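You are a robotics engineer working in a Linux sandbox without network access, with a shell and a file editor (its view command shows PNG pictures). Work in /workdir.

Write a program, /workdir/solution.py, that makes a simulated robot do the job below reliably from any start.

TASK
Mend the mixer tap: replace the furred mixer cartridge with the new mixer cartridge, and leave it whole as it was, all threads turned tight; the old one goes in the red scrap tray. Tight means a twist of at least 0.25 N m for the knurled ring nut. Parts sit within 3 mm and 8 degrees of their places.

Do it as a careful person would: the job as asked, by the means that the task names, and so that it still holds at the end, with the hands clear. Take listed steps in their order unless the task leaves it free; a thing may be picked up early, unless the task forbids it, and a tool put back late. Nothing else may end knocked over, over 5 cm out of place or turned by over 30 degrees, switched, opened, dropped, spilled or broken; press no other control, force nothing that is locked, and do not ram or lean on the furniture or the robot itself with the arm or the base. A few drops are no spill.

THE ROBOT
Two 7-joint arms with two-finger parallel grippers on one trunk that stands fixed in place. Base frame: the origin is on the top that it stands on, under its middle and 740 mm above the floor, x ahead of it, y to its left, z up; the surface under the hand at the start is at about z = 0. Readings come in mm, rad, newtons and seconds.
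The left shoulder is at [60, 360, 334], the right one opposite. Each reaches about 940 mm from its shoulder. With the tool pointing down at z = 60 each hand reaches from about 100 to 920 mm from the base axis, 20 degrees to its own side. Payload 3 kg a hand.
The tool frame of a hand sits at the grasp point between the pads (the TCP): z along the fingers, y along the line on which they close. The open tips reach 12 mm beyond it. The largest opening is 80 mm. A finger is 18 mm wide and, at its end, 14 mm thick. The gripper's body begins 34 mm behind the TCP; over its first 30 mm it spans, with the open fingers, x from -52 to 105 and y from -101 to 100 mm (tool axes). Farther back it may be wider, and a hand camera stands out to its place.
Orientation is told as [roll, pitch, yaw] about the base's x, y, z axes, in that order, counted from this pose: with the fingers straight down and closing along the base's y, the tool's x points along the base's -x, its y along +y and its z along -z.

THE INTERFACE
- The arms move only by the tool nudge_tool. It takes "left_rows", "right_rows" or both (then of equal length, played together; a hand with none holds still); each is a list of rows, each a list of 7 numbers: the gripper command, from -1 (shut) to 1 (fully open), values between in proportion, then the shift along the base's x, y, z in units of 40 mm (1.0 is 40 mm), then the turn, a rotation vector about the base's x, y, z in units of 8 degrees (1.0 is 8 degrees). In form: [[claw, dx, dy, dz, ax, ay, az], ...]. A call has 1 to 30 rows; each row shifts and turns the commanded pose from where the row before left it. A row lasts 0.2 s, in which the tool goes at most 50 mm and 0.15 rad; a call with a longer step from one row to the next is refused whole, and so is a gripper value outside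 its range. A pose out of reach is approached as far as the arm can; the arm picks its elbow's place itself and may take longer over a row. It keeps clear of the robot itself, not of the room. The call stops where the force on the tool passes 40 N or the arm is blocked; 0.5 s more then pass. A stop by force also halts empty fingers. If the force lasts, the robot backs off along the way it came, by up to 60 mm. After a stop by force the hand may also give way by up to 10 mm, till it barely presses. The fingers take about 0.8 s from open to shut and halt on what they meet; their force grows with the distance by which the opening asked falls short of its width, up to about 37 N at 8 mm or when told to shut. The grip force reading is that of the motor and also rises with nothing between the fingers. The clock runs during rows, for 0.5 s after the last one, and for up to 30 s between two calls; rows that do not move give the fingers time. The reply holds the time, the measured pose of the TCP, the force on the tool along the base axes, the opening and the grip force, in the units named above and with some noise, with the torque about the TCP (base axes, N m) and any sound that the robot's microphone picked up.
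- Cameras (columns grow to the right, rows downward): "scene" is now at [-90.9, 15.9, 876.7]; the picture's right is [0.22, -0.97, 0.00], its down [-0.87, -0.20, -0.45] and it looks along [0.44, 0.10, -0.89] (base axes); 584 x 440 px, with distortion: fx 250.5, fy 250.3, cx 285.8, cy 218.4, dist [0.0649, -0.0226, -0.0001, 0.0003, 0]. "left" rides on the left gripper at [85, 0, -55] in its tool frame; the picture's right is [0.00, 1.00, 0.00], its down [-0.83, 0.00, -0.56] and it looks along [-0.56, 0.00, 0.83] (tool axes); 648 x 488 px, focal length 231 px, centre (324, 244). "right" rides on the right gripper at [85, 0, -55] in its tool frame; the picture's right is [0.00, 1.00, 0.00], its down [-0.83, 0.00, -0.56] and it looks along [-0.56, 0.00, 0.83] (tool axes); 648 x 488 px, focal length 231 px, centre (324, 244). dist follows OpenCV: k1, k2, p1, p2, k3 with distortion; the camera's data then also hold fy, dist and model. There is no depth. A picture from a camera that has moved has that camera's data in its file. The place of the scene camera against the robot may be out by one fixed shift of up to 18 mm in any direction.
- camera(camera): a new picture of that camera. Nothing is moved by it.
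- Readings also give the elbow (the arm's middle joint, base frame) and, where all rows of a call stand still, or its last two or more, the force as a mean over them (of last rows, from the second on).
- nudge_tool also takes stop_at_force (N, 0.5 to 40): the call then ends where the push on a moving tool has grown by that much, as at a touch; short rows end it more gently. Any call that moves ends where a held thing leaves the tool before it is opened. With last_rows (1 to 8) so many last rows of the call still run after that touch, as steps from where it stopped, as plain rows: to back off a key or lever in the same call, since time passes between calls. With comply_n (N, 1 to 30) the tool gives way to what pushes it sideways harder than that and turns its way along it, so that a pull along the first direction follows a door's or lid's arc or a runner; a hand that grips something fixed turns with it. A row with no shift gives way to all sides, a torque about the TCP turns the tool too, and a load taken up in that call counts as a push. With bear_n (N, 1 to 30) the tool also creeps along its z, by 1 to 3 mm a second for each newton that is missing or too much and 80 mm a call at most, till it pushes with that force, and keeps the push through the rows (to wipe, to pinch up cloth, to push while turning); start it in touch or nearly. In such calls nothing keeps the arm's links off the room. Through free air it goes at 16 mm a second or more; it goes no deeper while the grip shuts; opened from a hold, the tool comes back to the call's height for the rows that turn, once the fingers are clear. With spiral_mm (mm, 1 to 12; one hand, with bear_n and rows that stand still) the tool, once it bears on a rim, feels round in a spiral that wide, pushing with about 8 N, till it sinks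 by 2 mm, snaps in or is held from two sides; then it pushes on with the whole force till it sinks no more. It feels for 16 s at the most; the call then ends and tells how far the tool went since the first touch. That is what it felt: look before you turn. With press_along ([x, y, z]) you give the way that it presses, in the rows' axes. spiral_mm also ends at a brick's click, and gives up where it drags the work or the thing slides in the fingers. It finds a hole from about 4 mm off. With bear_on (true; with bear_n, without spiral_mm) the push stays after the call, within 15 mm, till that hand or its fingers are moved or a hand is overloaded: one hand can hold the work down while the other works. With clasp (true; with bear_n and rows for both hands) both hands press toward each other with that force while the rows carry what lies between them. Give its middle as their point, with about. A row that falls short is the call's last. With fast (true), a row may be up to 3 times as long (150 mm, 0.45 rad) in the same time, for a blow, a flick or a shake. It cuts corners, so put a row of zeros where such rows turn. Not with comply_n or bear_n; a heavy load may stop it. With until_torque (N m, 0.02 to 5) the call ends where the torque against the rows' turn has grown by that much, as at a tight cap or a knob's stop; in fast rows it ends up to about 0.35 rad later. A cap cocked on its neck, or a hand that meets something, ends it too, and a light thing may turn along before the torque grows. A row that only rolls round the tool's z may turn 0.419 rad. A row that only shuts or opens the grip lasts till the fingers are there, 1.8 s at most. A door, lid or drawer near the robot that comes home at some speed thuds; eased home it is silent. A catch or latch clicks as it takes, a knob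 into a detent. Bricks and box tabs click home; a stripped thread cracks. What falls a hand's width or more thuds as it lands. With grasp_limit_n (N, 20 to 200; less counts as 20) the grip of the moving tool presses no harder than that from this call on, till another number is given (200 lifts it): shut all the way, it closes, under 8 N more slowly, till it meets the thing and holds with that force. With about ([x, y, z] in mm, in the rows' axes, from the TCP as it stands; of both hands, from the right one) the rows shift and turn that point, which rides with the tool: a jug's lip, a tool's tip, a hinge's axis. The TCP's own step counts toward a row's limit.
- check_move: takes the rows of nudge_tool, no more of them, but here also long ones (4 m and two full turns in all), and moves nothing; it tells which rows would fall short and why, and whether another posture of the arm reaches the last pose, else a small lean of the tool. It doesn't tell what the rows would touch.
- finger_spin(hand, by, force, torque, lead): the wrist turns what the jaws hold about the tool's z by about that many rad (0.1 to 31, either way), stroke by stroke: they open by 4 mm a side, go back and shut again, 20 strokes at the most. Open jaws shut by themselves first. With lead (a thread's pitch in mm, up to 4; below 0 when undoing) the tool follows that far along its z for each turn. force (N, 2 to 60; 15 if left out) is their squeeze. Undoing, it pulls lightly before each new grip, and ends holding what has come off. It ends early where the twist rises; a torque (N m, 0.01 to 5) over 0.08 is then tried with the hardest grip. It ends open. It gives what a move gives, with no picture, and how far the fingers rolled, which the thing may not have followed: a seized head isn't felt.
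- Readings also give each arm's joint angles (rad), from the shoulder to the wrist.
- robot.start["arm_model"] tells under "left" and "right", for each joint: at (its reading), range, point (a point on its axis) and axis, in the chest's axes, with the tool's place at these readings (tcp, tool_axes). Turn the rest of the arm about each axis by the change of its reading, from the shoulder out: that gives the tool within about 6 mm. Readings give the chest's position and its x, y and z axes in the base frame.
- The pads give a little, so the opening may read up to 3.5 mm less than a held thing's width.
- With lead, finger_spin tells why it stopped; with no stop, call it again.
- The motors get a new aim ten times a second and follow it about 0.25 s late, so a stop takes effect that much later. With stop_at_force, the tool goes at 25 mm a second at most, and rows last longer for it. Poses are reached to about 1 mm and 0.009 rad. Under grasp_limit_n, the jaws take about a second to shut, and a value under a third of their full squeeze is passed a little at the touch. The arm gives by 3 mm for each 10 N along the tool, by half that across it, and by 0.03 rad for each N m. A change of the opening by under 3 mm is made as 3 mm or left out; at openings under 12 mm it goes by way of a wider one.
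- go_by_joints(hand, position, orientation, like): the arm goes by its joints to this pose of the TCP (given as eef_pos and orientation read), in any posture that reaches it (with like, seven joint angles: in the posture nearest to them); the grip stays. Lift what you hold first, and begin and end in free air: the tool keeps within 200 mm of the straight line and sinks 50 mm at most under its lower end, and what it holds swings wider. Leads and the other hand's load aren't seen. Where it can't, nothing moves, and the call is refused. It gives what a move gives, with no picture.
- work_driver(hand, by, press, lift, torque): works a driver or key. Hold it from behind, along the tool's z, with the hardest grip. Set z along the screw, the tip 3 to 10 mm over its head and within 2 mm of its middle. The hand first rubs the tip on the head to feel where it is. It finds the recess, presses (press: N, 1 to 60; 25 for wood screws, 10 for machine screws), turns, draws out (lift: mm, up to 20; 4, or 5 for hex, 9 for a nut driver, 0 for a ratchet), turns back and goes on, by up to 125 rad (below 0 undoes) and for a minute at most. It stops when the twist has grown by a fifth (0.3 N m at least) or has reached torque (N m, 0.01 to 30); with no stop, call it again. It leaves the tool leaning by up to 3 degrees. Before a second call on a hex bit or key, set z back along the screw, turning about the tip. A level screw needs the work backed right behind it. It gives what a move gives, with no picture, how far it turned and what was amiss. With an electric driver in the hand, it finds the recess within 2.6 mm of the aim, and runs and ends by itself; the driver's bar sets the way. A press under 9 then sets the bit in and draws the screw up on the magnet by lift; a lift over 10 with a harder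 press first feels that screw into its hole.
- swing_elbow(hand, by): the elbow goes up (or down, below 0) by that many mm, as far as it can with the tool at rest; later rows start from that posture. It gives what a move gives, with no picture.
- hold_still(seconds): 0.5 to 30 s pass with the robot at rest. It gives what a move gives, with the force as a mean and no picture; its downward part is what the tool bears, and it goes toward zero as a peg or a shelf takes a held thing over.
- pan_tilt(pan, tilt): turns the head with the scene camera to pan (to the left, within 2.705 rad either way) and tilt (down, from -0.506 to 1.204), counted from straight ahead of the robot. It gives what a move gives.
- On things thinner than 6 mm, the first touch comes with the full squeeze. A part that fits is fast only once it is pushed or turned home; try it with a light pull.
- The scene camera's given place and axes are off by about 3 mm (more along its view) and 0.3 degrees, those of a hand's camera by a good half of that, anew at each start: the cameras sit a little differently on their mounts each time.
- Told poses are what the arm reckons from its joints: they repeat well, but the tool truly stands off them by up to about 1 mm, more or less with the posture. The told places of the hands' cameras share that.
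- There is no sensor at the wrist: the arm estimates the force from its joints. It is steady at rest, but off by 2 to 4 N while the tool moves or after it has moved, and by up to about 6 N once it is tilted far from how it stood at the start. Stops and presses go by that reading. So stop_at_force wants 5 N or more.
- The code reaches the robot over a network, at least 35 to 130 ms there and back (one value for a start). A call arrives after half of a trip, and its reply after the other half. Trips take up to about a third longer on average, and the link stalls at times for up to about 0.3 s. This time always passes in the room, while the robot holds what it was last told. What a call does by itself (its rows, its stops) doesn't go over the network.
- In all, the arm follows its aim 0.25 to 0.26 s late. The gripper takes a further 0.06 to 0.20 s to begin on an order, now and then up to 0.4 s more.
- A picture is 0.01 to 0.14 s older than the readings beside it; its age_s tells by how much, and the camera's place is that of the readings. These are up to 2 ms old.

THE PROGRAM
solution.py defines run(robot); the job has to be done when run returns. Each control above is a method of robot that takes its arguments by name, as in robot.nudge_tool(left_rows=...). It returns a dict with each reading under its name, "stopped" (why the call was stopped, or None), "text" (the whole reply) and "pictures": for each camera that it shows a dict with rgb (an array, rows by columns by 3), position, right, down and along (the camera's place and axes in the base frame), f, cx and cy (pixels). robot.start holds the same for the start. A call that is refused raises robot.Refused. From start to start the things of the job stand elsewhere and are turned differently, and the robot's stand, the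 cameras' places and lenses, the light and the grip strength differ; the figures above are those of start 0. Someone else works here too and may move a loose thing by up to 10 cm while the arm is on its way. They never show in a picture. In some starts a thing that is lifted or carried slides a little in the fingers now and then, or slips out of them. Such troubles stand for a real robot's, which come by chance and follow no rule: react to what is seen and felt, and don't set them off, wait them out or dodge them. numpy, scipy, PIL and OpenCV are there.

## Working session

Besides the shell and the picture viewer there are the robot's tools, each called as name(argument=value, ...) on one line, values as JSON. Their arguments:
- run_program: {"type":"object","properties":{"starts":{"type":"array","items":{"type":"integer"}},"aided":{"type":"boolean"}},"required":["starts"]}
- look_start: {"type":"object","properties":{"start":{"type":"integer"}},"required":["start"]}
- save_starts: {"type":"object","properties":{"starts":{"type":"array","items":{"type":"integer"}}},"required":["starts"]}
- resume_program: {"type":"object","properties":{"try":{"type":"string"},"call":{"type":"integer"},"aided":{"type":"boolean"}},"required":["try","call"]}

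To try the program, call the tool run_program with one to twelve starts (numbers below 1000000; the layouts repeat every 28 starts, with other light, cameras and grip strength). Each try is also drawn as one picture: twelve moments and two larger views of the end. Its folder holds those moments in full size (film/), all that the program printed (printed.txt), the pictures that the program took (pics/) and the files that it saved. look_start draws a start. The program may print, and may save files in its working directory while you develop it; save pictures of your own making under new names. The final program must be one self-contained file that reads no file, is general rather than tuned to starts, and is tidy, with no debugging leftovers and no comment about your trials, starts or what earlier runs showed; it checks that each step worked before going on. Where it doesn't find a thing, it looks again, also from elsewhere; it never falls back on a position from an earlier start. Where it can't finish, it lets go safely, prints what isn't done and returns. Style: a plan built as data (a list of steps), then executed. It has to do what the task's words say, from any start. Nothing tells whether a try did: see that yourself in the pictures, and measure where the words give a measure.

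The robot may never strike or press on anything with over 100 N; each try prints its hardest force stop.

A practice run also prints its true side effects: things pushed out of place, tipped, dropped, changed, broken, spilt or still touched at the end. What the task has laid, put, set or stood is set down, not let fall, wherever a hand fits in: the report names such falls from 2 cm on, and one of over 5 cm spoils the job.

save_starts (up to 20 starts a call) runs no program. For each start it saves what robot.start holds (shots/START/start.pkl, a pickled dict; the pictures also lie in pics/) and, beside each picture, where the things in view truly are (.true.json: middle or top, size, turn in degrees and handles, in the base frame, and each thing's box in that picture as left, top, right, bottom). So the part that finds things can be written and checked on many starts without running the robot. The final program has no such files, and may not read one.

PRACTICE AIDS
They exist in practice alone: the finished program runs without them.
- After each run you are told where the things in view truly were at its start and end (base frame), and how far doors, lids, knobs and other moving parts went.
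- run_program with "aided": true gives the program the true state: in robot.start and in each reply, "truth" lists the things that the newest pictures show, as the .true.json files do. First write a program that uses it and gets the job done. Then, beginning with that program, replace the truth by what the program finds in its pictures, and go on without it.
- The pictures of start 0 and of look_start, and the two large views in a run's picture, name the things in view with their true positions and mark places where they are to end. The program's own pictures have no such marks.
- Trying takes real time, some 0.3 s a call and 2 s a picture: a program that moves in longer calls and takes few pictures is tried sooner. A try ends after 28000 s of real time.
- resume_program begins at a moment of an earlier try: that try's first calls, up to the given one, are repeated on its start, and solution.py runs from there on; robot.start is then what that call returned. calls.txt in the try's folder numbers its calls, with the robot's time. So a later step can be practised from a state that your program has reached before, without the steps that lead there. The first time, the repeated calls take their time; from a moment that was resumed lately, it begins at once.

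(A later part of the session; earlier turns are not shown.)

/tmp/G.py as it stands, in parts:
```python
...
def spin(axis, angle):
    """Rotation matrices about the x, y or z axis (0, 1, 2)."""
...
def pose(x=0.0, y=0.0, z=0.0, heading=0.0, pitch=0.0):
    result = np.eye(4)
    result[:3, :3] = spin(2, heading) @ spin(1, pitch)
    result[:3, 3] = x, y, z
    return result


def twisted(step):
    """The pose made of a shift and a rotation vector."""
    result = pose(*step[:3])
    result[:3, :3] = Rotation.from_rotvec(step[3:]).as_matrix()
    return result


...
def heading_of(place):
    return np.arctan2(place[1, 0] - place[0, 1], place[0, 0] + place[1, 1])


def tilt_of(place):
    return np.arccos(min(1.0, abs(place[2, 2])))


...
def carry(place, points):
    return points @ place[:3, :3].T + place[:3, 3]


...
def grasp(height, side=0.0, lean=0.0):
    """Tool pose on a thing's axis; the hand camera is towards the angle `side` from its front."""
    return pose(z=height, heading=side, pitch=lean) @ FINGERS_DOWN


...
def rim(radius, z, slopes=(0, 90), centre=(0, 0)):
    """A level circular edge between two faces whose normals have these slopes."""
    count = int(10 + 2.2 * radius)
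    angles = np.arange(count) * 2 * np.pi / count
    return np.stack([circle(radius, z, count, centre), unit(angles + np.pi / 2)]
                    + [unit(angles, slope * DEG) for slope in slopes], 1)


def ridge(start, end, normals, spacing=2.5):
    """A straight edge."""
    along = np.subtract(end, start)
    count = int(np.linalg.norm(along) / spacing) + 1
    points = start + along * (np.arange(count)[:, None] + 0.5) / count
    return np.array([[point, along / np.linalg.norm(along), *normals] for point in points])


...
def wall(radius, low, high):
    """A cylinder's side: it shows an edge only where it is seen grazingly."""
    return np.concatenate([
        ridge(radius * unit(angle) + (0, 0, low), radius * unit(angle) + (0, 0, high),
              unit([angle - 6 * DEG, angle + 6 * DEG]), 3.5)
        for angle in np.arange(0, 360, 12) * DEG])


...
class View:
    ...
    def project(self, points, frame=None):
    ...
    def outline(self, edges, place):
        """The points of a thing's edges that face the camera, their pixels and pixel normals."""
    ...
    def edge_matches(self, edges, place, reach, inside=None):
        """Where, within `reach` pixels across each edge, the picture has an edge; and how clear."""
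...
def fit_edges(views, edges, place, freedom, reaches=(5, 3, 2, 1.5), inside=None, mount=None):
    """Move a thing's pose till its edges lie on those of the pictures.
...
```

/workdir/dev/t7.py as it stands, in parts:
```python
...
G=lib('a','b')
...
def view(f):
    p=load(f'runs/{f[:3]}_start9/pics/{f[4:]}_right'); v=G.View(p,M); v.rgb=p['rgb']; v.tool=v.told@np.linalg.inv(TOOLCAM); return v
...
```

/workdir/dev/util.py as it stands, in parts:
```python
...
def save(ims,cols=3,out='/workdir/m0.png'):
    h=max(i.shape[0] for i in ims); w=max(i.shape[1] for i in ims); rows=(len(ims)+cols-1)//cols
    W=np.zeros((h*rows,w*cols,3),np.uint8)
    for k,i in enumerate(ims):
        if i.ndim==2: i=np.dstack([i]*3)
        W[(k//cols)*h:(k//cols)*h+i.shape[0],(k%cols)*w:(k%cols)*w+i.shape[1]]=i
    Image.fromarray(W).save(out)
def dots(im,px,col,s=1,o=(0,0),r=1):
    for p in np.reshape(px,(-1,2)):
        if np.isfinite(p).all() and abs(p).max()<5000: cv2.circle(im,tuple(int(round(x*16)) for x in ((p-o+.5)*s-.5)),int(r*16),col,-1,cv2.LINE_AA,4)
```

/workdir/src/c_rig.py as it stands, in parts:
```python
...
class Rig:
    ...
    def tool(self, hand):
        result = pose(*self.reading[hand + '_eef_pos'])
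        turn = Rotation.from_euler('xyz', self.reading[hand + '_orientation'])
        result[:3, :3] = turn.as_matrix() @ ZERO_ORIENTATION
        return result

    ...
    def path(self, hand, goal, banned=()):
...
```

View /workdir/m0.png

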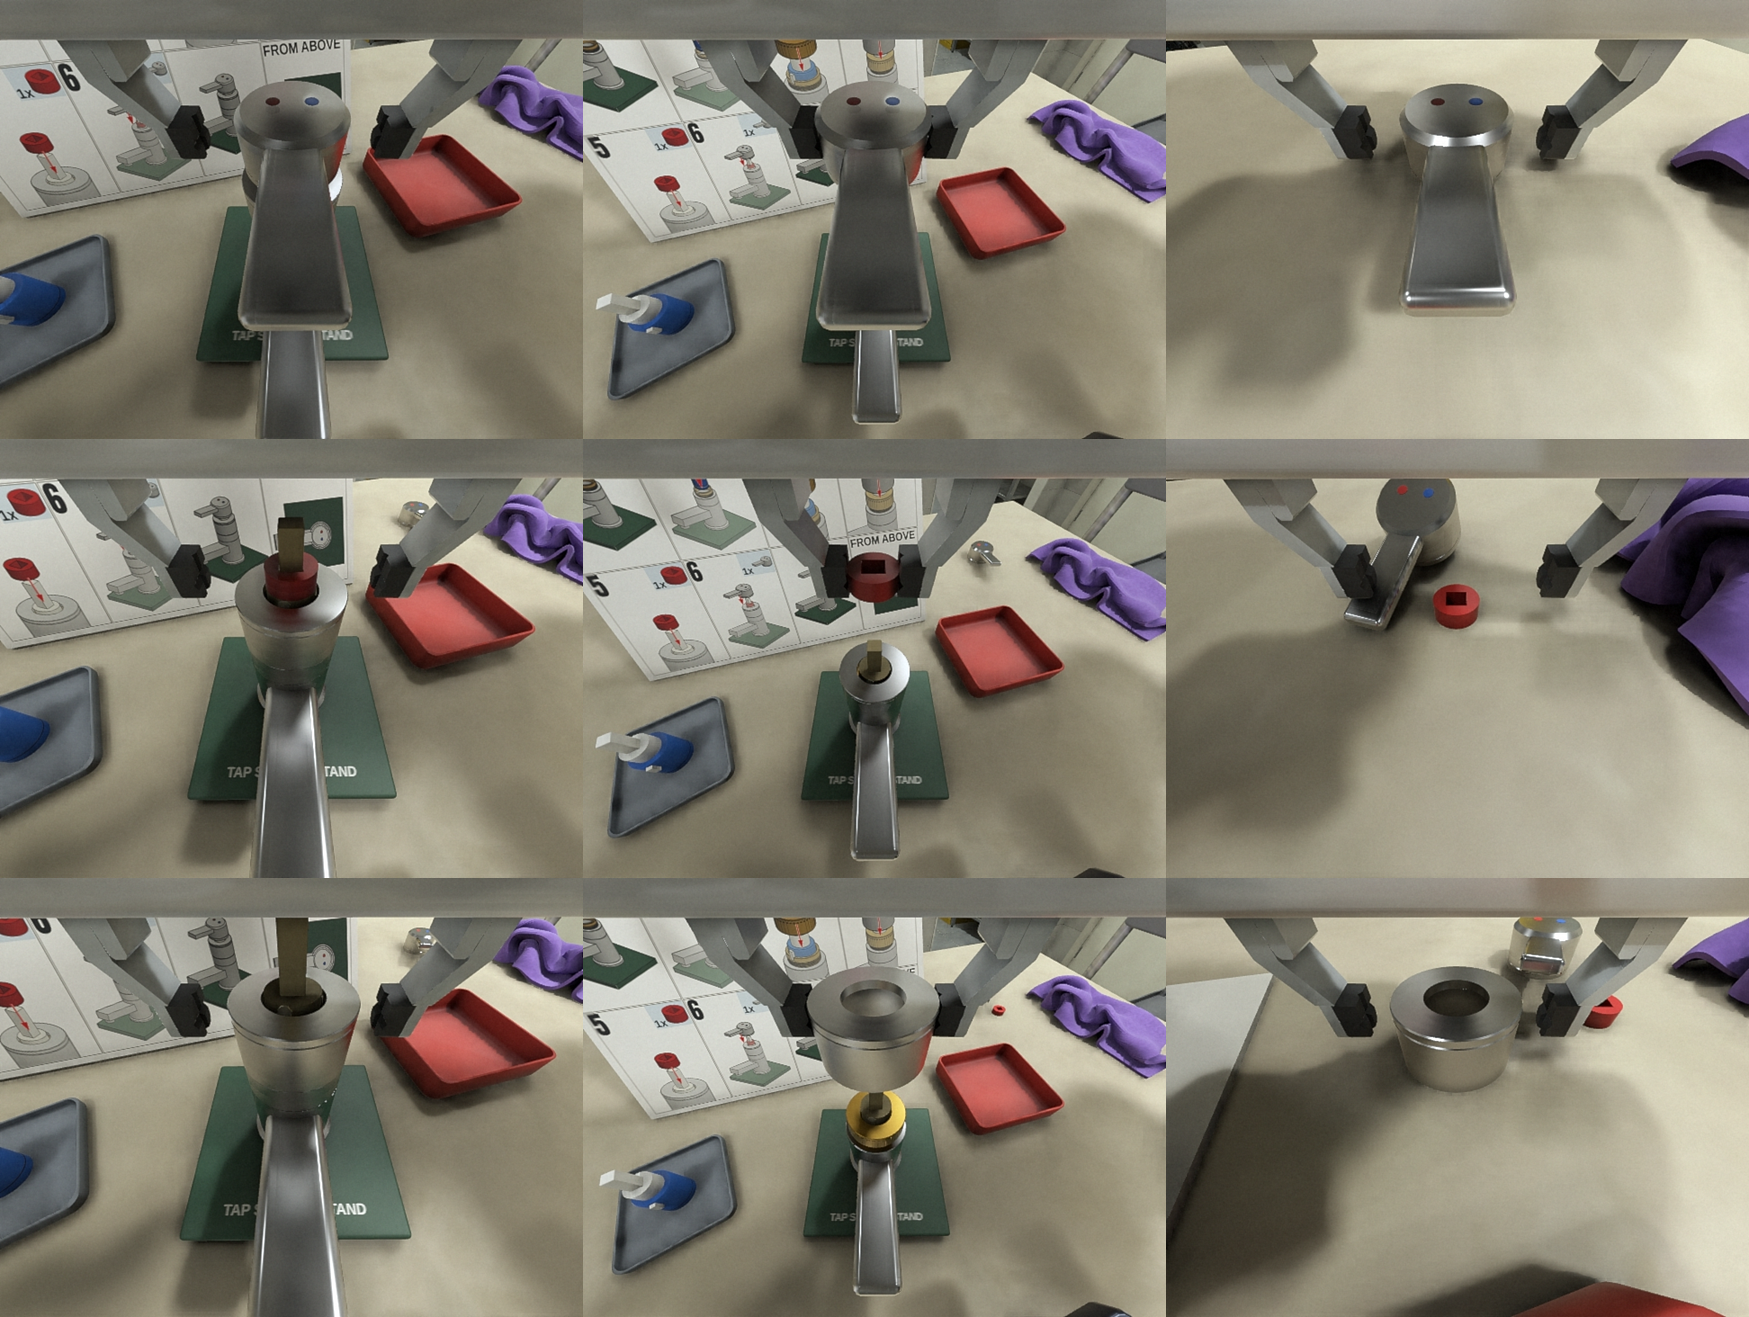

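```bash
cd /workdir && cat dev/base.py | tail -45; for f in e4 e5 e7 e6 e8 e9 e10 e11; do echo "#### $f"; cat dev/$f.py; done
```

```text
        if 'left_eef_pos' in r: s.last=r
        return r
    def rep(s,h,tag=''):
        r=s.last
        print(tag,'t',r['t'],'p',r[h+'_eef_pos'],'o',r[h+'_orientation'],'F',r[h+'_contact_force'],'M',r[h+'_moment'],'w',r[h+'_grip_width'],'gf',r[h+'_finger_force'],'stop',(r['stopped'] or '')[:110],flush=True)
        ex=[l for l in r['text'].split('\n') if not l.startswith(('t:','left_','right_','chest','head','pictures','left joints allow','right joints allow','stops so far','stopped in row'))]
        if ex: print('     ',ex)
    def move(s,h,p=None,R=None,step=40.,rstep=0.13,g=None,**k):
        if not hasattr(s,'cmd'): s.cmd={x:s.pose(x) for x in ('left','right')}
        p0,Rc=s.cmd[h]
        if g is not None: s.g[h]=g
        d=np.zeros(3) if p is None else np.array(p,float)-p0
        w=np.zeros(3) if R is None else Rot.from_matrix(R@Rc.T).as_rotvec()
        n=int(max(1,np.ceil(np.linalg.norm(d)/step),np.ceil(np.linalg.norm(w)/rstep)))
        rows=[[s.g[h],*(d/n/40),*(w/n/np.radians(8))]]*n
        for i in range(0,n,30):
            r=s.call('nudge_tool',**{h+'_rows':[[float(x) for x in q] for q in rows[i:i+30]]},**k)
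            if r['stopped']: break
        s.cmd[h]=(p0+d,Rot.from_rotvec(w).as_matrix()@Rc)
        if r['stopped']:
            if "row's line" in r['stopped']: s.cmd[h]=(p0+d*((s.pose(h)[0]-p0)@d/(d@d)),s.cmd[h][1])
            else: s.cmd[h]=s.pose(h)
        if not r['stopped'] and p is not None and not k and np.linalg.norm(s.pose(h)[0]-p)>12:
            s.rep(h,'SHORT'); raise RuntimeError('short')
        return r
    def rel(s,h,d,**k): return s.move(h,s.cmd[h][0]+np.array(d,float),**k)
    def grip(s,h,w,n=1,**k):
        s.g[h]=float(np.clip(w/40-1,-1,1))
        return s.call('nudge_tool',**{h+'_rows':[[s.g[h],0,0,0,0,0,0]]*n},**k)
    def pic(s,c,tag=''):
        r=s.r.camera(camera=c); p=r['pictures'][c]
        print('pic',s.n,c,tag); s.n+=1
        return r
def truth(r):
    return {t['name']:t for t in r.get('truth',[]) if 'centre' in t}

def show(r,*names):
    for t in r.get('truth',[]):
        if 'centre' in t and any(n in t['name'] for n in names): print('   T',t['name'],t['centre'],t.get('size'),t.get('yaw'),t.get('tilt'),t.get('foot_top_z'))
def proj(p,X):
    X=np.asarray(X,float)-p['position']; z=X@p['along']; x=X@p['right']/z; y=X@p['down']/z
    if 'dist' in p:
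        k=p['dist']; r2=x*x+y*y; f=1+k[0]*r2+k[1]*r2**2+k[4]*r2**3
        x,y=x*f+2*k[2]*x*y+k[3]*(r2+2*x*x),y*f+k[2]*(r2+2*y*y)+2*k[3]*x*y
    return np.stack([p['cx']+p['f']*x,p['cy']+p.get('fy',p['f'])*y],-1),z
#### e4
def run(robot):
    b=B(robot)
    h='right'
    c=np.array([228,63.8]); yaw=np.radians(-109+90)
    R=down(yaw)
    b.grip(h,0); b.rep(h,'grip')
    for i in range(8):
        r=b.call('finger_spin',hand=h,by=-3.0,force=30,lead=-2.0); b.rep(h,'spin'); r=b.pic(h); show(r,'nut','mixer tap')
        if b.last[h+'_grip_width']<50: break
#### e5
def run(robot):
    b=B(robot); b.g['right']=-1
    h='right'
    yaw=np.radians(-109+90)
    R=down(yaw)
    c=b.pose(h)[0][:2]
    b.rel(h,[0,0,60],step=10); b.rep(h,'up'); 
    print(b.last['right_joint angles'])
    b.rel(h,[0,0,100]); b.call('go_by_joints',hand=h,position=[*c,290],orientation=[0,0,yaw],like=[0.553, -0.351, 0.592, 2.334, 0.215, 1.112, 1.353]); b.rep(h,'gbj');print(b.last['right_joint angles'])
    b.move(h,[*c,200],R); r=b.pic(h); show(r,'nut','mixer tap','furred')
    P=[520,-140]
    b.move(h,[*P,200],R); b.move(h,[*P,35],R); b.rep(h)
    b.move(h,[*P,15],R,step=4,stop_at_force=6); b.rep(h,'touch')
    b.grip(h,80); b.rep(h); r=b.pic(h); show(r,'nut')
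    b.move(h,[*P,200],R)
    c=np.array([228,63.])
    b.move(h,[*c,200],R); b.grip(h,40); b.move(h,[*c,142],R,step=10); b.pic(h)
    b.grip(h,0); b.rep(h,'grip')
    for i in range(8):
        r=b.call('nudge_tool',right_rows=[[-1,0,0,2/40,0,0,0]]); b.rep(h,'pull')
        if r[h+'_contact_force'][2]<-25: raise RuntimeError('stuck')
    b.move(h,[*c,200],R,step=10); b.rep(h,'up'); r=b.pic(h); show(r,'furred','mixer tap')
    P=[268,-126]
    b.move(h,[*P,200],R); b.move(h,[*P,85],R); b.rep(h); print(b.last['right_joint angles'])
    b.move(h,[*P,62],R,step=4,stop_at_force=6); b.rep(h,'touch')
    b.grip(h,50); b.rep(h); r=b.pic(h); show(r,'furred')
    b.move(h,[*P,200],R)
    b.move(h,[*c,200],R); b.move(h,[*c,130],R); b.pic(h); b.move(h,[*c,130],down(yaw+1.0)); b.pic(h)
    b.move(h,[*c,130],down(yaw,0.5)); b.pic(h)
    b.move(h,[*c,200],R)
#### e7
np.set_printoptions(precision=3,suppress=True,linewidth=150)
def run(robot):
    b=B(robot); log=[]
    def gbj(h,p,R):
        Q=ik(h,np.array(p,float),R); q0=np.array(b.last[h+'_joint angles'])
        k=np.argmin(np.abs(Q-q0).sum(1)-5*np.minimum(margin(Q).min(1),.4)); q=Q[k]
        try:
            b.call('go_by_joints',hand=h,position=[float(x) for x in p],orientation=list(map(float,R2ori(R))),like=list(map(float,q)))
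        except robot.Refused as e: print('refused',e)
        b.rep(h,'gbj'); print('   want',q,'\n   got ',np.array(b.last[h+'_joint angles']))
    def pic(c):
        r=b.pic(c); log.append((c,r['pictures'][c],np.array(b.last['left_joint angles']),np.array(b.last['right_joint angles'])))
    gbj('right',[250,-200,420],down(np.radians(140),-0.5)); pic('right'); pic('scene')
    gbj('left',[420,300,420],down(np.radians(-120),-0.7)); pic('left'); 
    gbj('right',[420,-100,420],down(np.radians(90),-0.8)); pic('left'); pic('right'); pic('scene')
    gbj('right',[-80,-170,420],down(np.radians(90),-0.3)); pic('right'); pic('scene')
    gbj('right',[330,-50,420],down(np.radians(175),-0.5)); pic('right')
    pickle.dump(log,open('log.pkl','wb'))
#### e6
np.set_printoptions(precision=3,suppress=True,linewidth=150)
def run(robot):
    b=B(robot); b.g['right']=0
    h='right'
    yaw=np.radians(-109+90); R=down(yaw); c=np.array([228.2,63.])
    def J(h): return np.array(b.last[h+'_joint angles'])
    def gap():
        A,ra=balls('left',J('left')); C,rc=balls('right',J('right'))
        return (np.linalg.norm(A[0][:,None]-C[0][None],axis=2)-ra[:,None]-rc[None]).min()
    def gbj(p,R,be=0):
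        Q=ik(h,np.array(p,float),R); q0=np.array(b.last[h+'_joint angles'])
        Rs,ps=frames(h,Q); k=np.argmin(np.abs(Q[:,4]-be)+0.05*np.abs(Q-q0).sum(1)); q=Q[k]
        b.call('go_by_joints',hand=h,position=[float(x) for x in p],orientation=list(map(float,R2ori(R))),like=list(map(float,q)))
        b.rep(h,'gbj'); print('   want',q,'\n   got ',J(h),gap())
    n=np.array([260.5,291.3]); Rn=down(np.radians(11))
    print(J('left'),gap())
    print(robot.check_move(right_rows=[[0,0,0,-.25,0,0,0]]*13)['text'])
    print(robot.check_move(right_rows=[[0,-.25,0.25,0,0,0,0]]*13)['text'])
    b.move(h,[*n,71],Rn,step=10); b.rep(h); print(J(h),gap()); b.pic(h)
    b.grip(h,0); b.rep(h,'grip'); b.move(h,[*n,200],Rn,step=20); r=b.pic(h); show(r,'new'); print(J(h),gap())
    gbj([*c,200],R); b.move(h,[*c,178],R,step=10); b.rep(h); r=b.pic(h); show(r,'new')
    b.move(h,[*c,136],R,step=3,stop_at_force=7); b.rep(h,'insert'); r=b.pic(h); show(r,'new')
#### e8
np.set_printoptions(precision=3,suppress=True,linewidth=150)
def run(robot):
    b=B(robot); b.g['right']=-1
    h='right'
    for i in range(6):
        r=b.call('nudge_tool',right_rows=[[-1,0,0,-1.5/40,0,0,0]]); b.rep(h,'push')
        if r[h+'_contact_force'][2]>10: break
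    r=b.pic(h); show(r,'new','mixer tap')
    r=b.call('nudge_tool',right_rows=[[-1,0,0,0,0,0,0]]*10,bear_n=10,spiral_mm=3); b.rep(h,'spiral'); print(r['text'][-400:])
    r=b.pic(h); show(r,'new','mixer tap')
#### e9
np.set_printoptions(precision=3,suppress=True,linewidth=150)
def run(robot):
    b=B(robot); b.g['right']=-1
    h='right'
    yaw=np.radians(-109+90); R=down(yaw); c=np.array([227.8,62.3])
    def J(): return np.array(b.last[h+'_joint angles'])
    def rows(r,**k): return b.call('nudge_tool',right_rows=r,**k)
    b.grip(h,70); b.move(h,[*c,200],R)
    P=[520,-139.5]
    b.move(h,[*P,200],R); b.move(h,[*P,40],R); b.move(h,[*P,22],R,step=5); b.rep(h); b.grip(h,0); b.rep(h,'grip')
    b.move(h,[*P,200],R); b.move(h,[*c,200],R); print(J())
    rows([[-1,0,0,0,0,0,2.8]]*8); b.rep(h,'roll'); print(J())
    R=down(b.last[h+'_orientation'][2])
    b.move(h,[*c,185],R); b.move(h,[*c,150],R,step=5); b.move(h,[*c,138],R,step=5); b.rep(h); r=b.pic(h); show(r,'nut','new')
    b.move(h,[*c,120],R,step=2,stop_at_force=7); b.rep(h,'touch'); r=b.pic(h); show(r,'nut','new')
    for i in range(3):
        r=rows([[-1,0,0,0,0,0,-2.]]*8,bear_n=5); b.rep(h,'turn'); print(J())
        r=b.pic(h); show(r,'nut')
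        b.grip(h,60); rows([[.5,0,0,0,0,0,2.]]*8); b.rep(h,'back'); print(J()); r=b.pic(h); show(r,'nut')
        b.grip(h,0); b.rep(h,'grip')
#### e10
np.set_printoptions(precision=3,suppress=True,linewidth=150)
def run(robot):
    b=B(robot); b.g['right']=-1
    h='right'
    c=np.array([227.8,63.0])
    def J(): return np.array(b.last[h+'_joint angles'])
    def rows(r,**k): return b.call('nudge_tool',right_rows=r,**k)
    b.grip(h,60); b.move(h,[*c,123]); b.move(h,[*c,122]);b.rep(h)
    for i in range(8):
        b.grip(h,0); b.rep(h,'grip')
        y0=b.last[h+'_orientation'][2]
        r=rows([[-1,0,0,-0.033/40,0,0,-1.]]*16,until_torque=0.35); b.rep(h,'turn'); st=r['stopped']
        r=b.pic(h); show(r,'nut','mixer tap')
        if st:
            b.call('hold_still',seconds=1); b.rep(h,'still')
            for k in range(5):
                r=rows([[-1,0,0,0,0,0,-.15]]); b.rep(h,'more')
                if abs(r[h+'_moment'][2])>0.7: break
            r=b.pic(h); show(r,'nut','mixer tap')
        b.grip(h,60); b.rep(h,'open');r=b.pic(h); show(r,'nut','mixer tap')
        b.move(h,[*c,121.5],down(2.785),rstep=0.14); b.rep(h,'back'); print(J())
        if st: break
#### e11
np.set_printoptions(precision=3,suppress=True,linewidth=150)
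def run(robot):
    b=B(robot); b.g['right']=.8
    h='right'
    c=np.array([227.2,65.6]); R=down(np.radians(-19))
    b.move(h,[*c,200]); b.move(h,None,down(1.2)); b.move(h,None,R); b.rep(h)
    def fetch(P,z,w,R):
        b.grip(h,w); b.move(h,[*P,200],R); b.move(h,[*P,z+20],R); b.move(h,[*P,z],R,step=5); b.rep(h); b.grip(h,0); b.rep(h,'grip')
        b.move(h,[*P,200],R)
    def fit(R,z0,z1,name,fmax,w):
        b.move(h,[*c,200],R); b.move(h,[*c,z0],R,step=5); b.rep(h); r=b.pic(h); show(r,name,'new')
        b.move(h,[*c,z1],R,step=2,stop_at_force=7); b.rep(h,'touch'); r=b.pic(h); show(r,name)
        for i in range(12):
            r=b.rel(h,[0,0,-1.2]); b.rep(h,'push')
            if r[h+'_contact_force'][2]>fmax: break
        r=b.pic(h); show(r,name)
        b.grip(h,w); b.rep(h,'open'); b.move(h,[*c,200]); r=b.pic(h); show(r,name,'mixer tap','new')
    fetch([430.3,-189.3],27,75,R); fit(R,150,115,'shroud',20,75)
    fetch([431.8,-279.8],13,40,R); fit(down(np.radians(-26)),168,130,'stop ring',25,40)
    a=np.radians(-126-90); P=np.array([482,-267])-27.5*np.array([np.cos(a),np.sin(a)])
    fetch(P,20,70,down(np.radians(-36))); fit(down(np.radians(-25)),180,145,'lever',12,70)
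```

```bash
cd /workdir && cut -c1-190 runs/007_start9/printed.txt | head -50; echo; cut -c1-190 runs/016_start9/printed.txt | tail -50
```

```text
grip t 65.7 p [227.7, 63.5, 120.7] o [-0.005, 0.002, -0.333] F [-0.9, 0.5, 0.3] M [0.16, -0.24, -0.06] w 48.1 gf 35.6 stop None
spin t 75.9 p [228.5, 62.5, 121.6] o [-0.002, -0.005, 2.672] F [0.4, 0.7, -0.6] M [-0.07, -0.14, -0.1] w 73.1 gf 0.1 stop None
      ['fingers rolled: -3.002', 'strokes: 2']
pic 0 right 
   T mixer tap [202.0, 72.0, 53.0] [150.0, 185.0, 105.0] -109.0 0 [0.0, 105.0]
   T knurled ring nut [228.0, 63.0, 108.0] [49.0, 49.0, 18.0] 63.0 0 [100.0, 117.0]
spin t 98.2 p [227.9, 62.7, 123.0] o [-0.01, -0.002, -2.7] F [0.9, 0.5, 0.8] M [-0.04, 0.06, -0.21] w 72.3 gf 0.1 stop None
      ['fingers rolled: -3.002', 'strokes: 3']
pic 1 right 
   T mixer tap [202.0, 72.0, 53.0] [150.0, 185.0, 105.0] -109.0 0 [0.0, 105.0]
   T knurled ring nut [228.0, 63.0, 109.0] [49.0, 49.0, 18.0] -125.0 0 [100.0, 118.0]
spin t 118.2 p [228.0, 62.6, 123.5] o [-0.008, 0.007, -1.792] F [-0.5, -0.5, 1.6] M [0.1, -0.09, -0.17] w 73.3 gf 0.1 stop None
      ['fingers rolled: -3.002', 'strokes: 3']
pic 2 right 
   T mixer tap [202.0, 72.0, 53.0] [150.0, 185.0, 105.0] -109.0 0 [0.0, 105.0]
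   T knurled ring nut [228.0, 63.0, 110.0] [49.0, 49.0, 18.0] 47.0 0 [101.0, 119.0]
spin t 147.6 p [228.2, 62.9, 124.1] o [-0.016, 0.002, -1.922] F [0.4, 0.5, 0.9] M [0.06, -0.17, -0.13] w 73.3 gf 0.0 stop None
      ['fingers rolled: -3.002', 'strokes: 3']
pic 3 right 
   T mixer tap [202.0, 72.0, 53.0] [150.0, 185.0, 105.0] -109.0 0 [0.0, 105.0]
   T knurled ring nut [228.0, 63.0, 111.0] [49.0, 49.0, 18.0] -140.0 0 [102.0, 119.0]
spin t 177.8 p [228.3, 62.9, 124.3] o [-0.021, 0.0, -2.058] F [1.1, 1.7, -0.1] M [-0.1, 0.04, -0.04] w 73.3 gf 0.1 stop None
      ['fingers rolled: -3.002', 'strokes: 3']
pic 4 right 
   T mixer tap [202.0, 72.0, 53.0] [150.0, 185.0, 105.0] -109.0 0 [0.0, 105.0]
   T knurled ring nut [228.0, 63.0, 111.0] [49.0, 49.0, 18.0] 32.0 0 [103.0, 120.0]
spin t 197.3 p [228.3, 62.2, 124.9] o [-0.016, 0.012, -1.152] F [-0.4, 0.3, -0.4] M [-0.07, -0.15, -0.09] w 73.1 gf 0.1 stop None
      ['fingers rolled: -3.002', 'strokes: 2']
pic 5 right 
   T mixer tap [202.0, 72.0, 53.0] [150.0, 185.0, 105.0] -109.0 0 [0.0, 105.0]
   T knurled ring nut [228.0, 63.0, 112.0] [49.0, 49.0, 18.0] -156.0 0 [103.0, 121.0]
spin t 225.9 p [227.9, 62.4, 130.0] o [-0.012, 0.014, -1.29] F [0.1, -1.1, -0.8] M [0.18, -0.16, -0.24] w 48.1 gf 26.8 stop it has come off its thread and is still held
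      ['fingers rolled: -3.002', 'strokes: 3', 'stopped: it has come off its thread and is still held']
pic 6 right 
   T mixer tap [202.0, 72.0, 53.0] [150.0, 185.0, 105.0] -109.0 0 [0.0, 105.0]
   T knurled ring nut [228.0, 62.0, 117.0] [49.0, 49.0, 18.0] 15.0 0 [108.0, 126.0]

push t 476.6 p [227.4, 65.9, 119.7] o [-0.004, -0.003, -0.333] F [-2.8, -6.4, 17.6] M [0.1, -0.04, 0.05] w 54.6 gf 36.2 stop 
      ['heard: snap']
push t 477.5 p [227.4, 65.9, 119.7] o [-0.003, -0.004, -0.332] F [-3.1, -8.2, 20.9] M [0.07, -0.01, 0.07] w 54.6 gf 35.9 stop 
pic 2 right 
   T chrome shroud [227.0, 66.0, 109.0] [55.0, 55.0, 31.0] -109.0 0 [93.0, 124.0]
open t 478.9 p [227.3, 65.8, 119.6] o [-0.002, -0.004, -0.333] F [0.1, -0.6, 0.5] M [0.15, -0.08, 0.04] w 74.6 gf 0.0 stop 
pic 3 right 
   T mixer tap [201.0, 76.0, 53.0] [150.0, 185.0, 105.0] -112.0 0 [0.0, 105.0]
   T new mixer cartridge [226.0, 66.0, 114.0] [35.0, 38.0, 79.0] -116.0 0 [75.0, 154.0]
   T chrome shroud [227.0, 66.0, 109.0] [55.0, 55.0, 31.0] -109.0 0 [93.0, 124.0]
 t 487.2 p [432.8, -279.5, 24.4] o [0.023, -0.017, -0.326] F [-9.4, -3.8, 33.3] M [0.77, -0.69, 0.18] w 39.0 gf 0.2 stop 
grip t 488.4 p [437.0, -275.7, 24.8] o [0.024, -0.021, -0.33] F [1.7, 8.4, 33.1] M [0.52, -0.68, -0.11] w 0.0 gf 28.1 stop 
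 t 494.7 p [227.2, 65.5, 167.3] o [0.0, 0.0, -0.456] F [0.5, -0.5, -0.6] M [0.2, -0.12, -0.02] w 0.0 gf 28.2 stop 
pic 4 right 
   T new mixer cartridge [226.0, 66.0, 114.0] [35.0, 38.0, 79.0] -116.0 0 [75.0, 154.0]
   T stop ring [430.0, -281.0, 5.0] [24.0, 24.0, 10.0] -107.0 0 [0.0, 10.0]
touch t 495.9 p [227.5, 65.4, 166.2] o [0.0, 0.0, -0.453] F [0.0, 0.0, 0.0] M [0.15, -0.12, -0.06] w 0.0 gf 27.7 stop stopped in row 3 (right hand): the force on the tool changed by as much 
pic 5 right 
   T stop ring [430.0, -281.0, 5.0] [24.0, 24.0, 10.0] -107.0 0 [0.0, 10.0]
push t 496.7 p [227.4, 65.4, 166.0] o [0.0, 0.0, -0.453] F [-0.1, -2.0, 4.0] M [0.09, -0.03, -0.05] w 0.0 gf 27.8 stop 
push t 497.5 p [227.4, 65.4, 166.0] o [-0.002, -0.002, -0.453] F [-1.1, -4.8, 8.6] M [0.07, -0.03, -0.06] w 0.0 gf 28.1 stop 
push t 498.2 p [227.4, 65.5, 166.0] o [-0.002, -0.002, -0.453] F [-2.0, -7.2, 13.2] M [0.06, -0.02, -0.05] w 0.0 gf 28.3 stop 
push t 499.0 p [227.4, 65.5, 166.0] o [-0.004, -0.002, -0.454] F [-3.3, -11.3, 21.3] M [-0.04, -0.01, -0.03] w 0.0 gf 28.5 stop 
push t 499.8 p [227.5, 65.5, 166.0] o [-0.004, -0.002, -0.454] F [-3.9, -13.8, 26.3] M [-0.04, 0.01, -0.06] w 0.0 gf 28.0 stop 
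pic 6 right 
   T stop ring [430.0, -281.0, 5.0] [24.0, 24.0, 10.0] -107.0 0 [0.0, 10.0]
open t 501.9 p [227.4, 65.5, 166.0] o [-0.004, -0.002, -0.454] F [-0.3, 0.1, 0.7] M [0.08, -0.12, -0.11] w 40.0 gf 0.1 stop 
pic 7 right 
   T mixer tap [201.0, 76.0, 53.0] [150.0, 185.0, 105.0] -112.0 0 [0.0, 105.0]
   T new mixer cartridge [226.0, 66.0, 114.0] [35.0, 38.0, 79.0] -116.0 0 [75.0, 154.0]
   T stop ring [430.0, -281.0, 5.0] [24.0, 24.0, 10.0] -107.0 0 [0.0, 10.0]
 t 510.5 p [505.4, -283.2, 39.2] o [-0.047, -0.01, -0.642] F [1.0, 0.6, 1.5] M [0.1, -0.07, -0.14] w 69.9 gf 0.0 stop stopped in row 4 (right hand): the force on the tool passed its limit at
grip t 512.1 p [506.0, -282.4, 40.2] o [-0.03, -0.012, -0.641] F [1.6, 1.6, 6.5] M [0.08, -0.11, -0.11] w 0.0 gf 25.6 stop 
 t 518.1 p [227.1, 66.5, 179.9] o [0.017, 0.005, -0.433] F [1.0, 0.6, 2.6] M [0.08, -0.01, -0.01] w 0.0 gf 25.9 stop 
pic 8 right 
   T new mixer cartridge [226.0, 66.0, 114.0] [35.0, 38.0, 79.0] -116.0 0 [75.0, 154.0]
   T tap lever [484.0, -284.0, 18.0] [48.0, 104.0, 36.0] -136.0 0 [0.0, 36.0]
touch t 520.6 p [227.0, 66.4, 166.2] o [0.017, 0.005, -0.433] F [0.2, -0.9, 1.2] M [0.22, -0.14, -0.08] w 0.0 gf 25.8 stop stopped in row 9 (right hand): the force on the tool changed by as 
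pic 9 right 
   T tap lever [484.0, -284.0, 18.0] [48.0, 104.0, 36.0] -136.0 0 [0.0, 36.0]
push t 521.4 p [227.0, 66.4, 166.1] o [0.017, 0.003, -0.433] F [-0.4, -3.2, 5.4] M [0.19, -0.1, -0.1] w 0.0 gf 25.6 stop 
push t 522.2 p [227.0, 66.4, 166.1] o [0.016, 0.003, -0.433] F [-1.3, -5.4, 9.9] M [0.09, -0.08, -0.08] w 0.0 gf 25.4 stop 
push t 523.0 p [227.0, 66.4, 166.1] o [0.014, 0.004, -0.433] F [-2.0, -8.0, 14.6] M [0.08, -0.07, -0.08] w 0.0 gf 26.1 stop 
pic 10 right 
   T tap lever [484.0, -284.0, 18.0] [48.0, 104.0, 36.0] -136.0 0 [0.0, 36.0]
open t 525.6 p [226.9, 66.3, 167.1] o [0.012, 0.004, -0.433] F [0.3, 0.8, 0.8] M [0.07, -0.13, -0.12] w 69.7 gf 0.1 stop 
pic 11 right 
   T mixer tap [201.0, 76.0, 53.0] [150.0, 185.0, 105.0] -112.0 0 [0.0, 105.0]
   T new mixer cartridge [226.0, 66.0, 114.0] [35.0, 38.0, 79.0] -116.0 0 [75.0, 154.0]
   T tap lever [484.0, -284.0, 18.0] [48.0, 104.0, 36.0] -136.0 0 [0.0, 36.0]
```

```bash
cd /workdir && cat > dev/t8.py <<'E'
import sys; sys.path.insert(0,'dev'); sys.argv.append('lever')
import t7
from t7 import *
t7.M=G.twisted(np.r_[0,-1.3,0.3,np.radians([-.04,-.12,.2])])
def lever(w=13,x1=80,z=33,lo=25):
    return {'face':G.rim(21.3,36,(45,90)),'ch':G.rim(24,33,(0,45)),'foot':G.rim(24,0,(0,-90)),'wall':G.wall(24,2,31),
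     'hl':np.concatenate([G.ridge((26,s*w,z),(x1-2,s*w,z),[(0,s,0),(0,0,1)]) for s in (1,-1)]),
     'end':G.ridge((x1,-w+2,lo),(x1,w-2,lo),[(1,0,0),(0,0,-1)]),}
ims=[]
for f,g in [('006/009',20),('006/015',20),('006/036',(508.5,-277.5,0,-109)),('006/059',(508.5,-277.5,0,-136)),('017/355',20),('017/361',20)]:
    v=view(f); p=v.tool@np.linalg.inv(G.grasp(g)) if np.isscalar(g) else G.pose(*g[:3],np.radians(g[3]-90))
    c=v.project(G.carry(p,np.array([45.,0,25]))).astype(int); o=np.clip(c-(130,150),0,(648-260,488-300))
    im=cv2.resize(v.rgb[o[1]:o[1]+300,o[0]:o[0]+260],None,fx=2,fy=2,interpolation=cv2.INTER_CUBIC)
    dots(im,v.outline(np.concatenate(list(lever().values())),p)[1],(255,0,255),2,o,1.1); ims.append(im[::-1,::-1])
save(ims,3)
E
python3 dev/t8.py; grep -h "lever" runs/006_start9/printed.txt runs/017_start9/printed.txt | head -20
```

```text
lever t 6.0 p [228.1, 64.4, 151.7] o [-0.002, 0.002, -0.332] F [0.4, 1.2, 0.0] M [-0.18, -0.04, -0.05] w 80.1 gf 0.1 stop None
   T tap lever [202.0, 74.0, 208.0] [48.0, 104.0, 36.0] -109.0 3 [188.0, 228.0]
   T tap lever [476.0, -271.0, 18.0] [48.0, 104.0, 36.0] -109.0 0 [0.0, 36.0]
   T tap lever [201.0, 77.0, 178.0] [48.0, 104.0, 36.0] -115.0 0 [160.0, 196.0]
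   T tap lever [202.0, 78.0, 151.0] [48.0, 104.0, 36.0] -115.0 0 [133.0, 169.0]
   T tap lever [202.0, 78.0, 151.0] [48.0, 104.0, 36.0] -115.0 0 [133.0, 169.0]
   T tap lever [202.0, 78.0, 150.0] [48.0, 104.0, 36.0] -116.0 2 [130.0, 170.0]
```

View /workdir/m0.png

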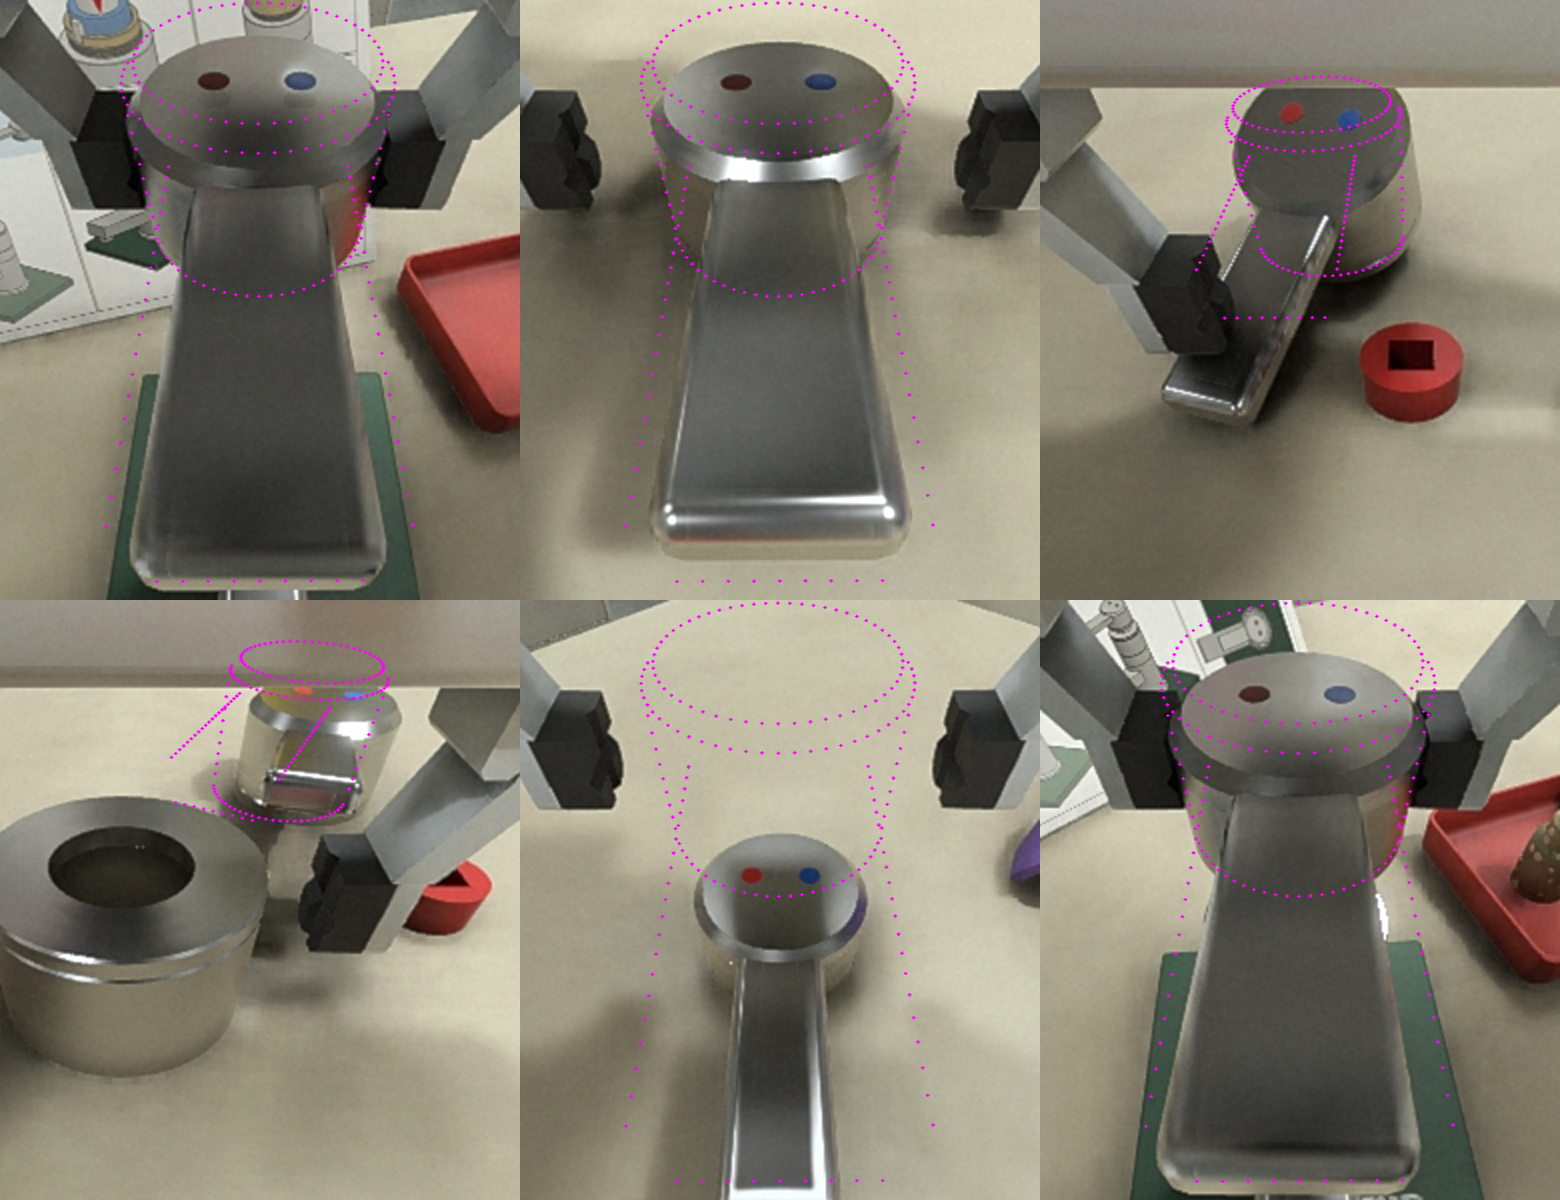

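```bash
cd /workdir && cat > dev/t8.py <<'E'
import sys; sys.path.insert(0,'dev'); sys.argv.append('lever')
import t7
from t7 import *
t7.M=G.twisted(np.r_[0,-1.3,0.3,np.radians([-.04,-.12,.2])])
def lever(p):
    rf,zf,zc,w,z0,z1,x1,ze,dx,dy=p
    return np.concatenate([G.rim(21,zf,(45,90))*np.array([[rf/21,rf/21,1],[1,1,1],[1,1,1],[1,1,1]]),G.rim(24,zc,(0,45)),G.wall(24,2,25),
      *[(lambda e:(e.__setitem__((slice(None),0,2),np.linspace(z0,z1,len(e))),e)[1])(G.ridge((28,s*w,30),(76,s*w,30),[(0,s,0),(0,0,1)])) for s in (1,-1)],
      G.ridge((x1,-7,ze),(x1,7,ze),[(1,0,0),(0,0,1)]),
      *[G.rim(2.9,zf,(0,90),(dx,s*dy)) for s in (1,-1)]])
par=np.array([21,30,27,11,24,32,79,31,0,8.])
shots=[('006/009',20),('006/015',20),('017/355',None),('017/361',21),('006/036',(502,-283,0,-109)),('006/006',20)]
V=[view(f) for f,_ in shots]; P=[]
for v,(f,g) in zip(V,shots):
    if g is None: P.append(G.pose(*v.tool[:2,3],0,G.heading_of(v.tool@G.FINGERS_DOWN)))
    else: P.append(v.tool@np.linalg.inv(G.grasp(g)) if np.isscalar(g) else G.pose(*g[:3],np.radians(g[3]-90)))
P[1][2,3]=0; P[1][:3,:3]=G.spin(2,G.heading_of(P[1]))
free=[(3,3,3,.03,.06,.1),(3,3,0,0,0,.1),(3,3,0,0,0,.1),(3,3,3,.03,.06,.1),(8,8,0,0,0,.1),(3,3,3,.03,.06,.1)]
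for r in (8,6,4,3,2,2,1.5):
    E=lever(par); res=[G.fit_edges([v],E,p,fr,(r,r)) for v,p,fr in zip(V,P,free)]; P=[x[0] for x in res]
    M=[]
    for v,p in zip(V,P):
        a=v.edge_matches(E,p,r); idx=[np.argmin(np.abs(E[:,0]-q).sum(1)) for q in a[0]]; M.append((idx,a))
    def f(x):
        E=lever(par+x[:10]); d=x[10:].reshape(-1,6)
        miss=np.concatenate([((v.project(G.carry(p@G.twisted(dd*fr),E[i,0]))-a[1])*a[2]).sum(1)*a[3] for v,p,(i,a),dd,fr in zip(V,P,M,d,free)])/(r/4)
        return np.r_[np.sign(miss)*np.sqrt(np.log1p(miss**2)),x*.3]
    x=least_squares(f,np.zeros(10+6*len(V)),max_nfev=20).x; par+=x[:10]; P=[p@G.twisted(d*fr) for p,d,fr in zip(P,x[10:].reshape(-1,6),free)]
    print(par,[round(x[2],2) for x in res])
ims=[]
for v,p in zip(V,P):
    print(p[:3,3],np.degrees(G.tilt_of(p)),(np.linalg.inv(v.tool)@p)[:3,3])
    c=v.project(G.carry(p,np.array([45.,0,25]))).astype(int); o=np.clip(c-(130,150),0,(648-260,488-300))
    im=cv2.resize(v.rgb[o[1]:o[1]+300,o[0]:o[0]+260],None,fx=2,fy=2,interpolation=cv2.INTER_CUBIC)
    dots(im,v.outline(lever(par),p)[1],(255,0,255),2,o,1.1); ims.append(im[::-1,::-1])
save(ims,3)
E
python3 dev/t8.py
```

```text
[21.23 27.33 24.22  9.24 29.91 36.67 78.03 25.75 -3.98  8.09] [np.float64(0.4), np.float64(0.28), np.float64(0.23), np.float64(0.42), np.float64(0.06), np.float64(0.41)]
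[21.14 27.49 24.45  8.87 30.08 39.2  77.92 26.73 -4.05  8.02] [np.float64(0.68), np.float64(0.68), np.float64(0.66), np.float64(0.77), np.float64(0.13), np.float64(0.77)]
[21.09 27.53 24.46  8.85 30.04 39.49 77.93 27.08 -4.08  8.02] [np.float64(0.75), np.float64(0.75), np.float64(0.77), np.float64(0.83), np.float64(0.15), np.float64(0.77)]
[21.06 27.55 24.46  8.82 30.52 39.6  77.88 27.   -4.09  8.02] [np.float64(0.81), np.float64(0.78), np.float64(0.79), np.float64(0.82), np.float64(0.16), np.float64(0.78)]
[21.06 27.55 24.48  8.76 30.98 39.92 78.01 27.31 -4.11  8.02] [np.float64(0.82), np.float64(0.79), np.float64(0.82), np.float64(0.84), np.float64(0.15), np.float64(0.8)]
[21.05 27.57 24.5   8.78 30.96 39.9  78.08 27.92 -4.11  8.03] [np.float64(0.8), np.float64(0.77), np.float64(0.83), np.float64(0.86), np.float64(0.18), np.float64(0.81)]
[21.05 27.58 24.52  8.75 31.22 40.06 78.11 28.25 -4.12  8.03] [np.float64(0.81), np.float64(0.77), np.float64(0.85), np.float64(0.88), np.float64(0.17), np.float64(0.83)]
[227.14  65.25 191.89] 2.6224075543361947 [ 1.06  0.23 17.19]
[ 501.07 -280.08    0.  ] 8.537736462515939e-07 [-0.49 -0.13 18.64]
[ 501.83 -302.84    0.  ] 1.4787793334710982e-06 [ 2.53 -0.52 69.09]
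[224.84  66.04 160.74] 0.311679989423607 [ 2.49  0.19 19.32]
[ 501.51 -275.32    0.  ] 1.2074182697257333e-06 [-64.84  26.74  27.54]
[226.63  64.04 133.33] 2.1554570241518207 [ 1.   -0.7  17.29]
```

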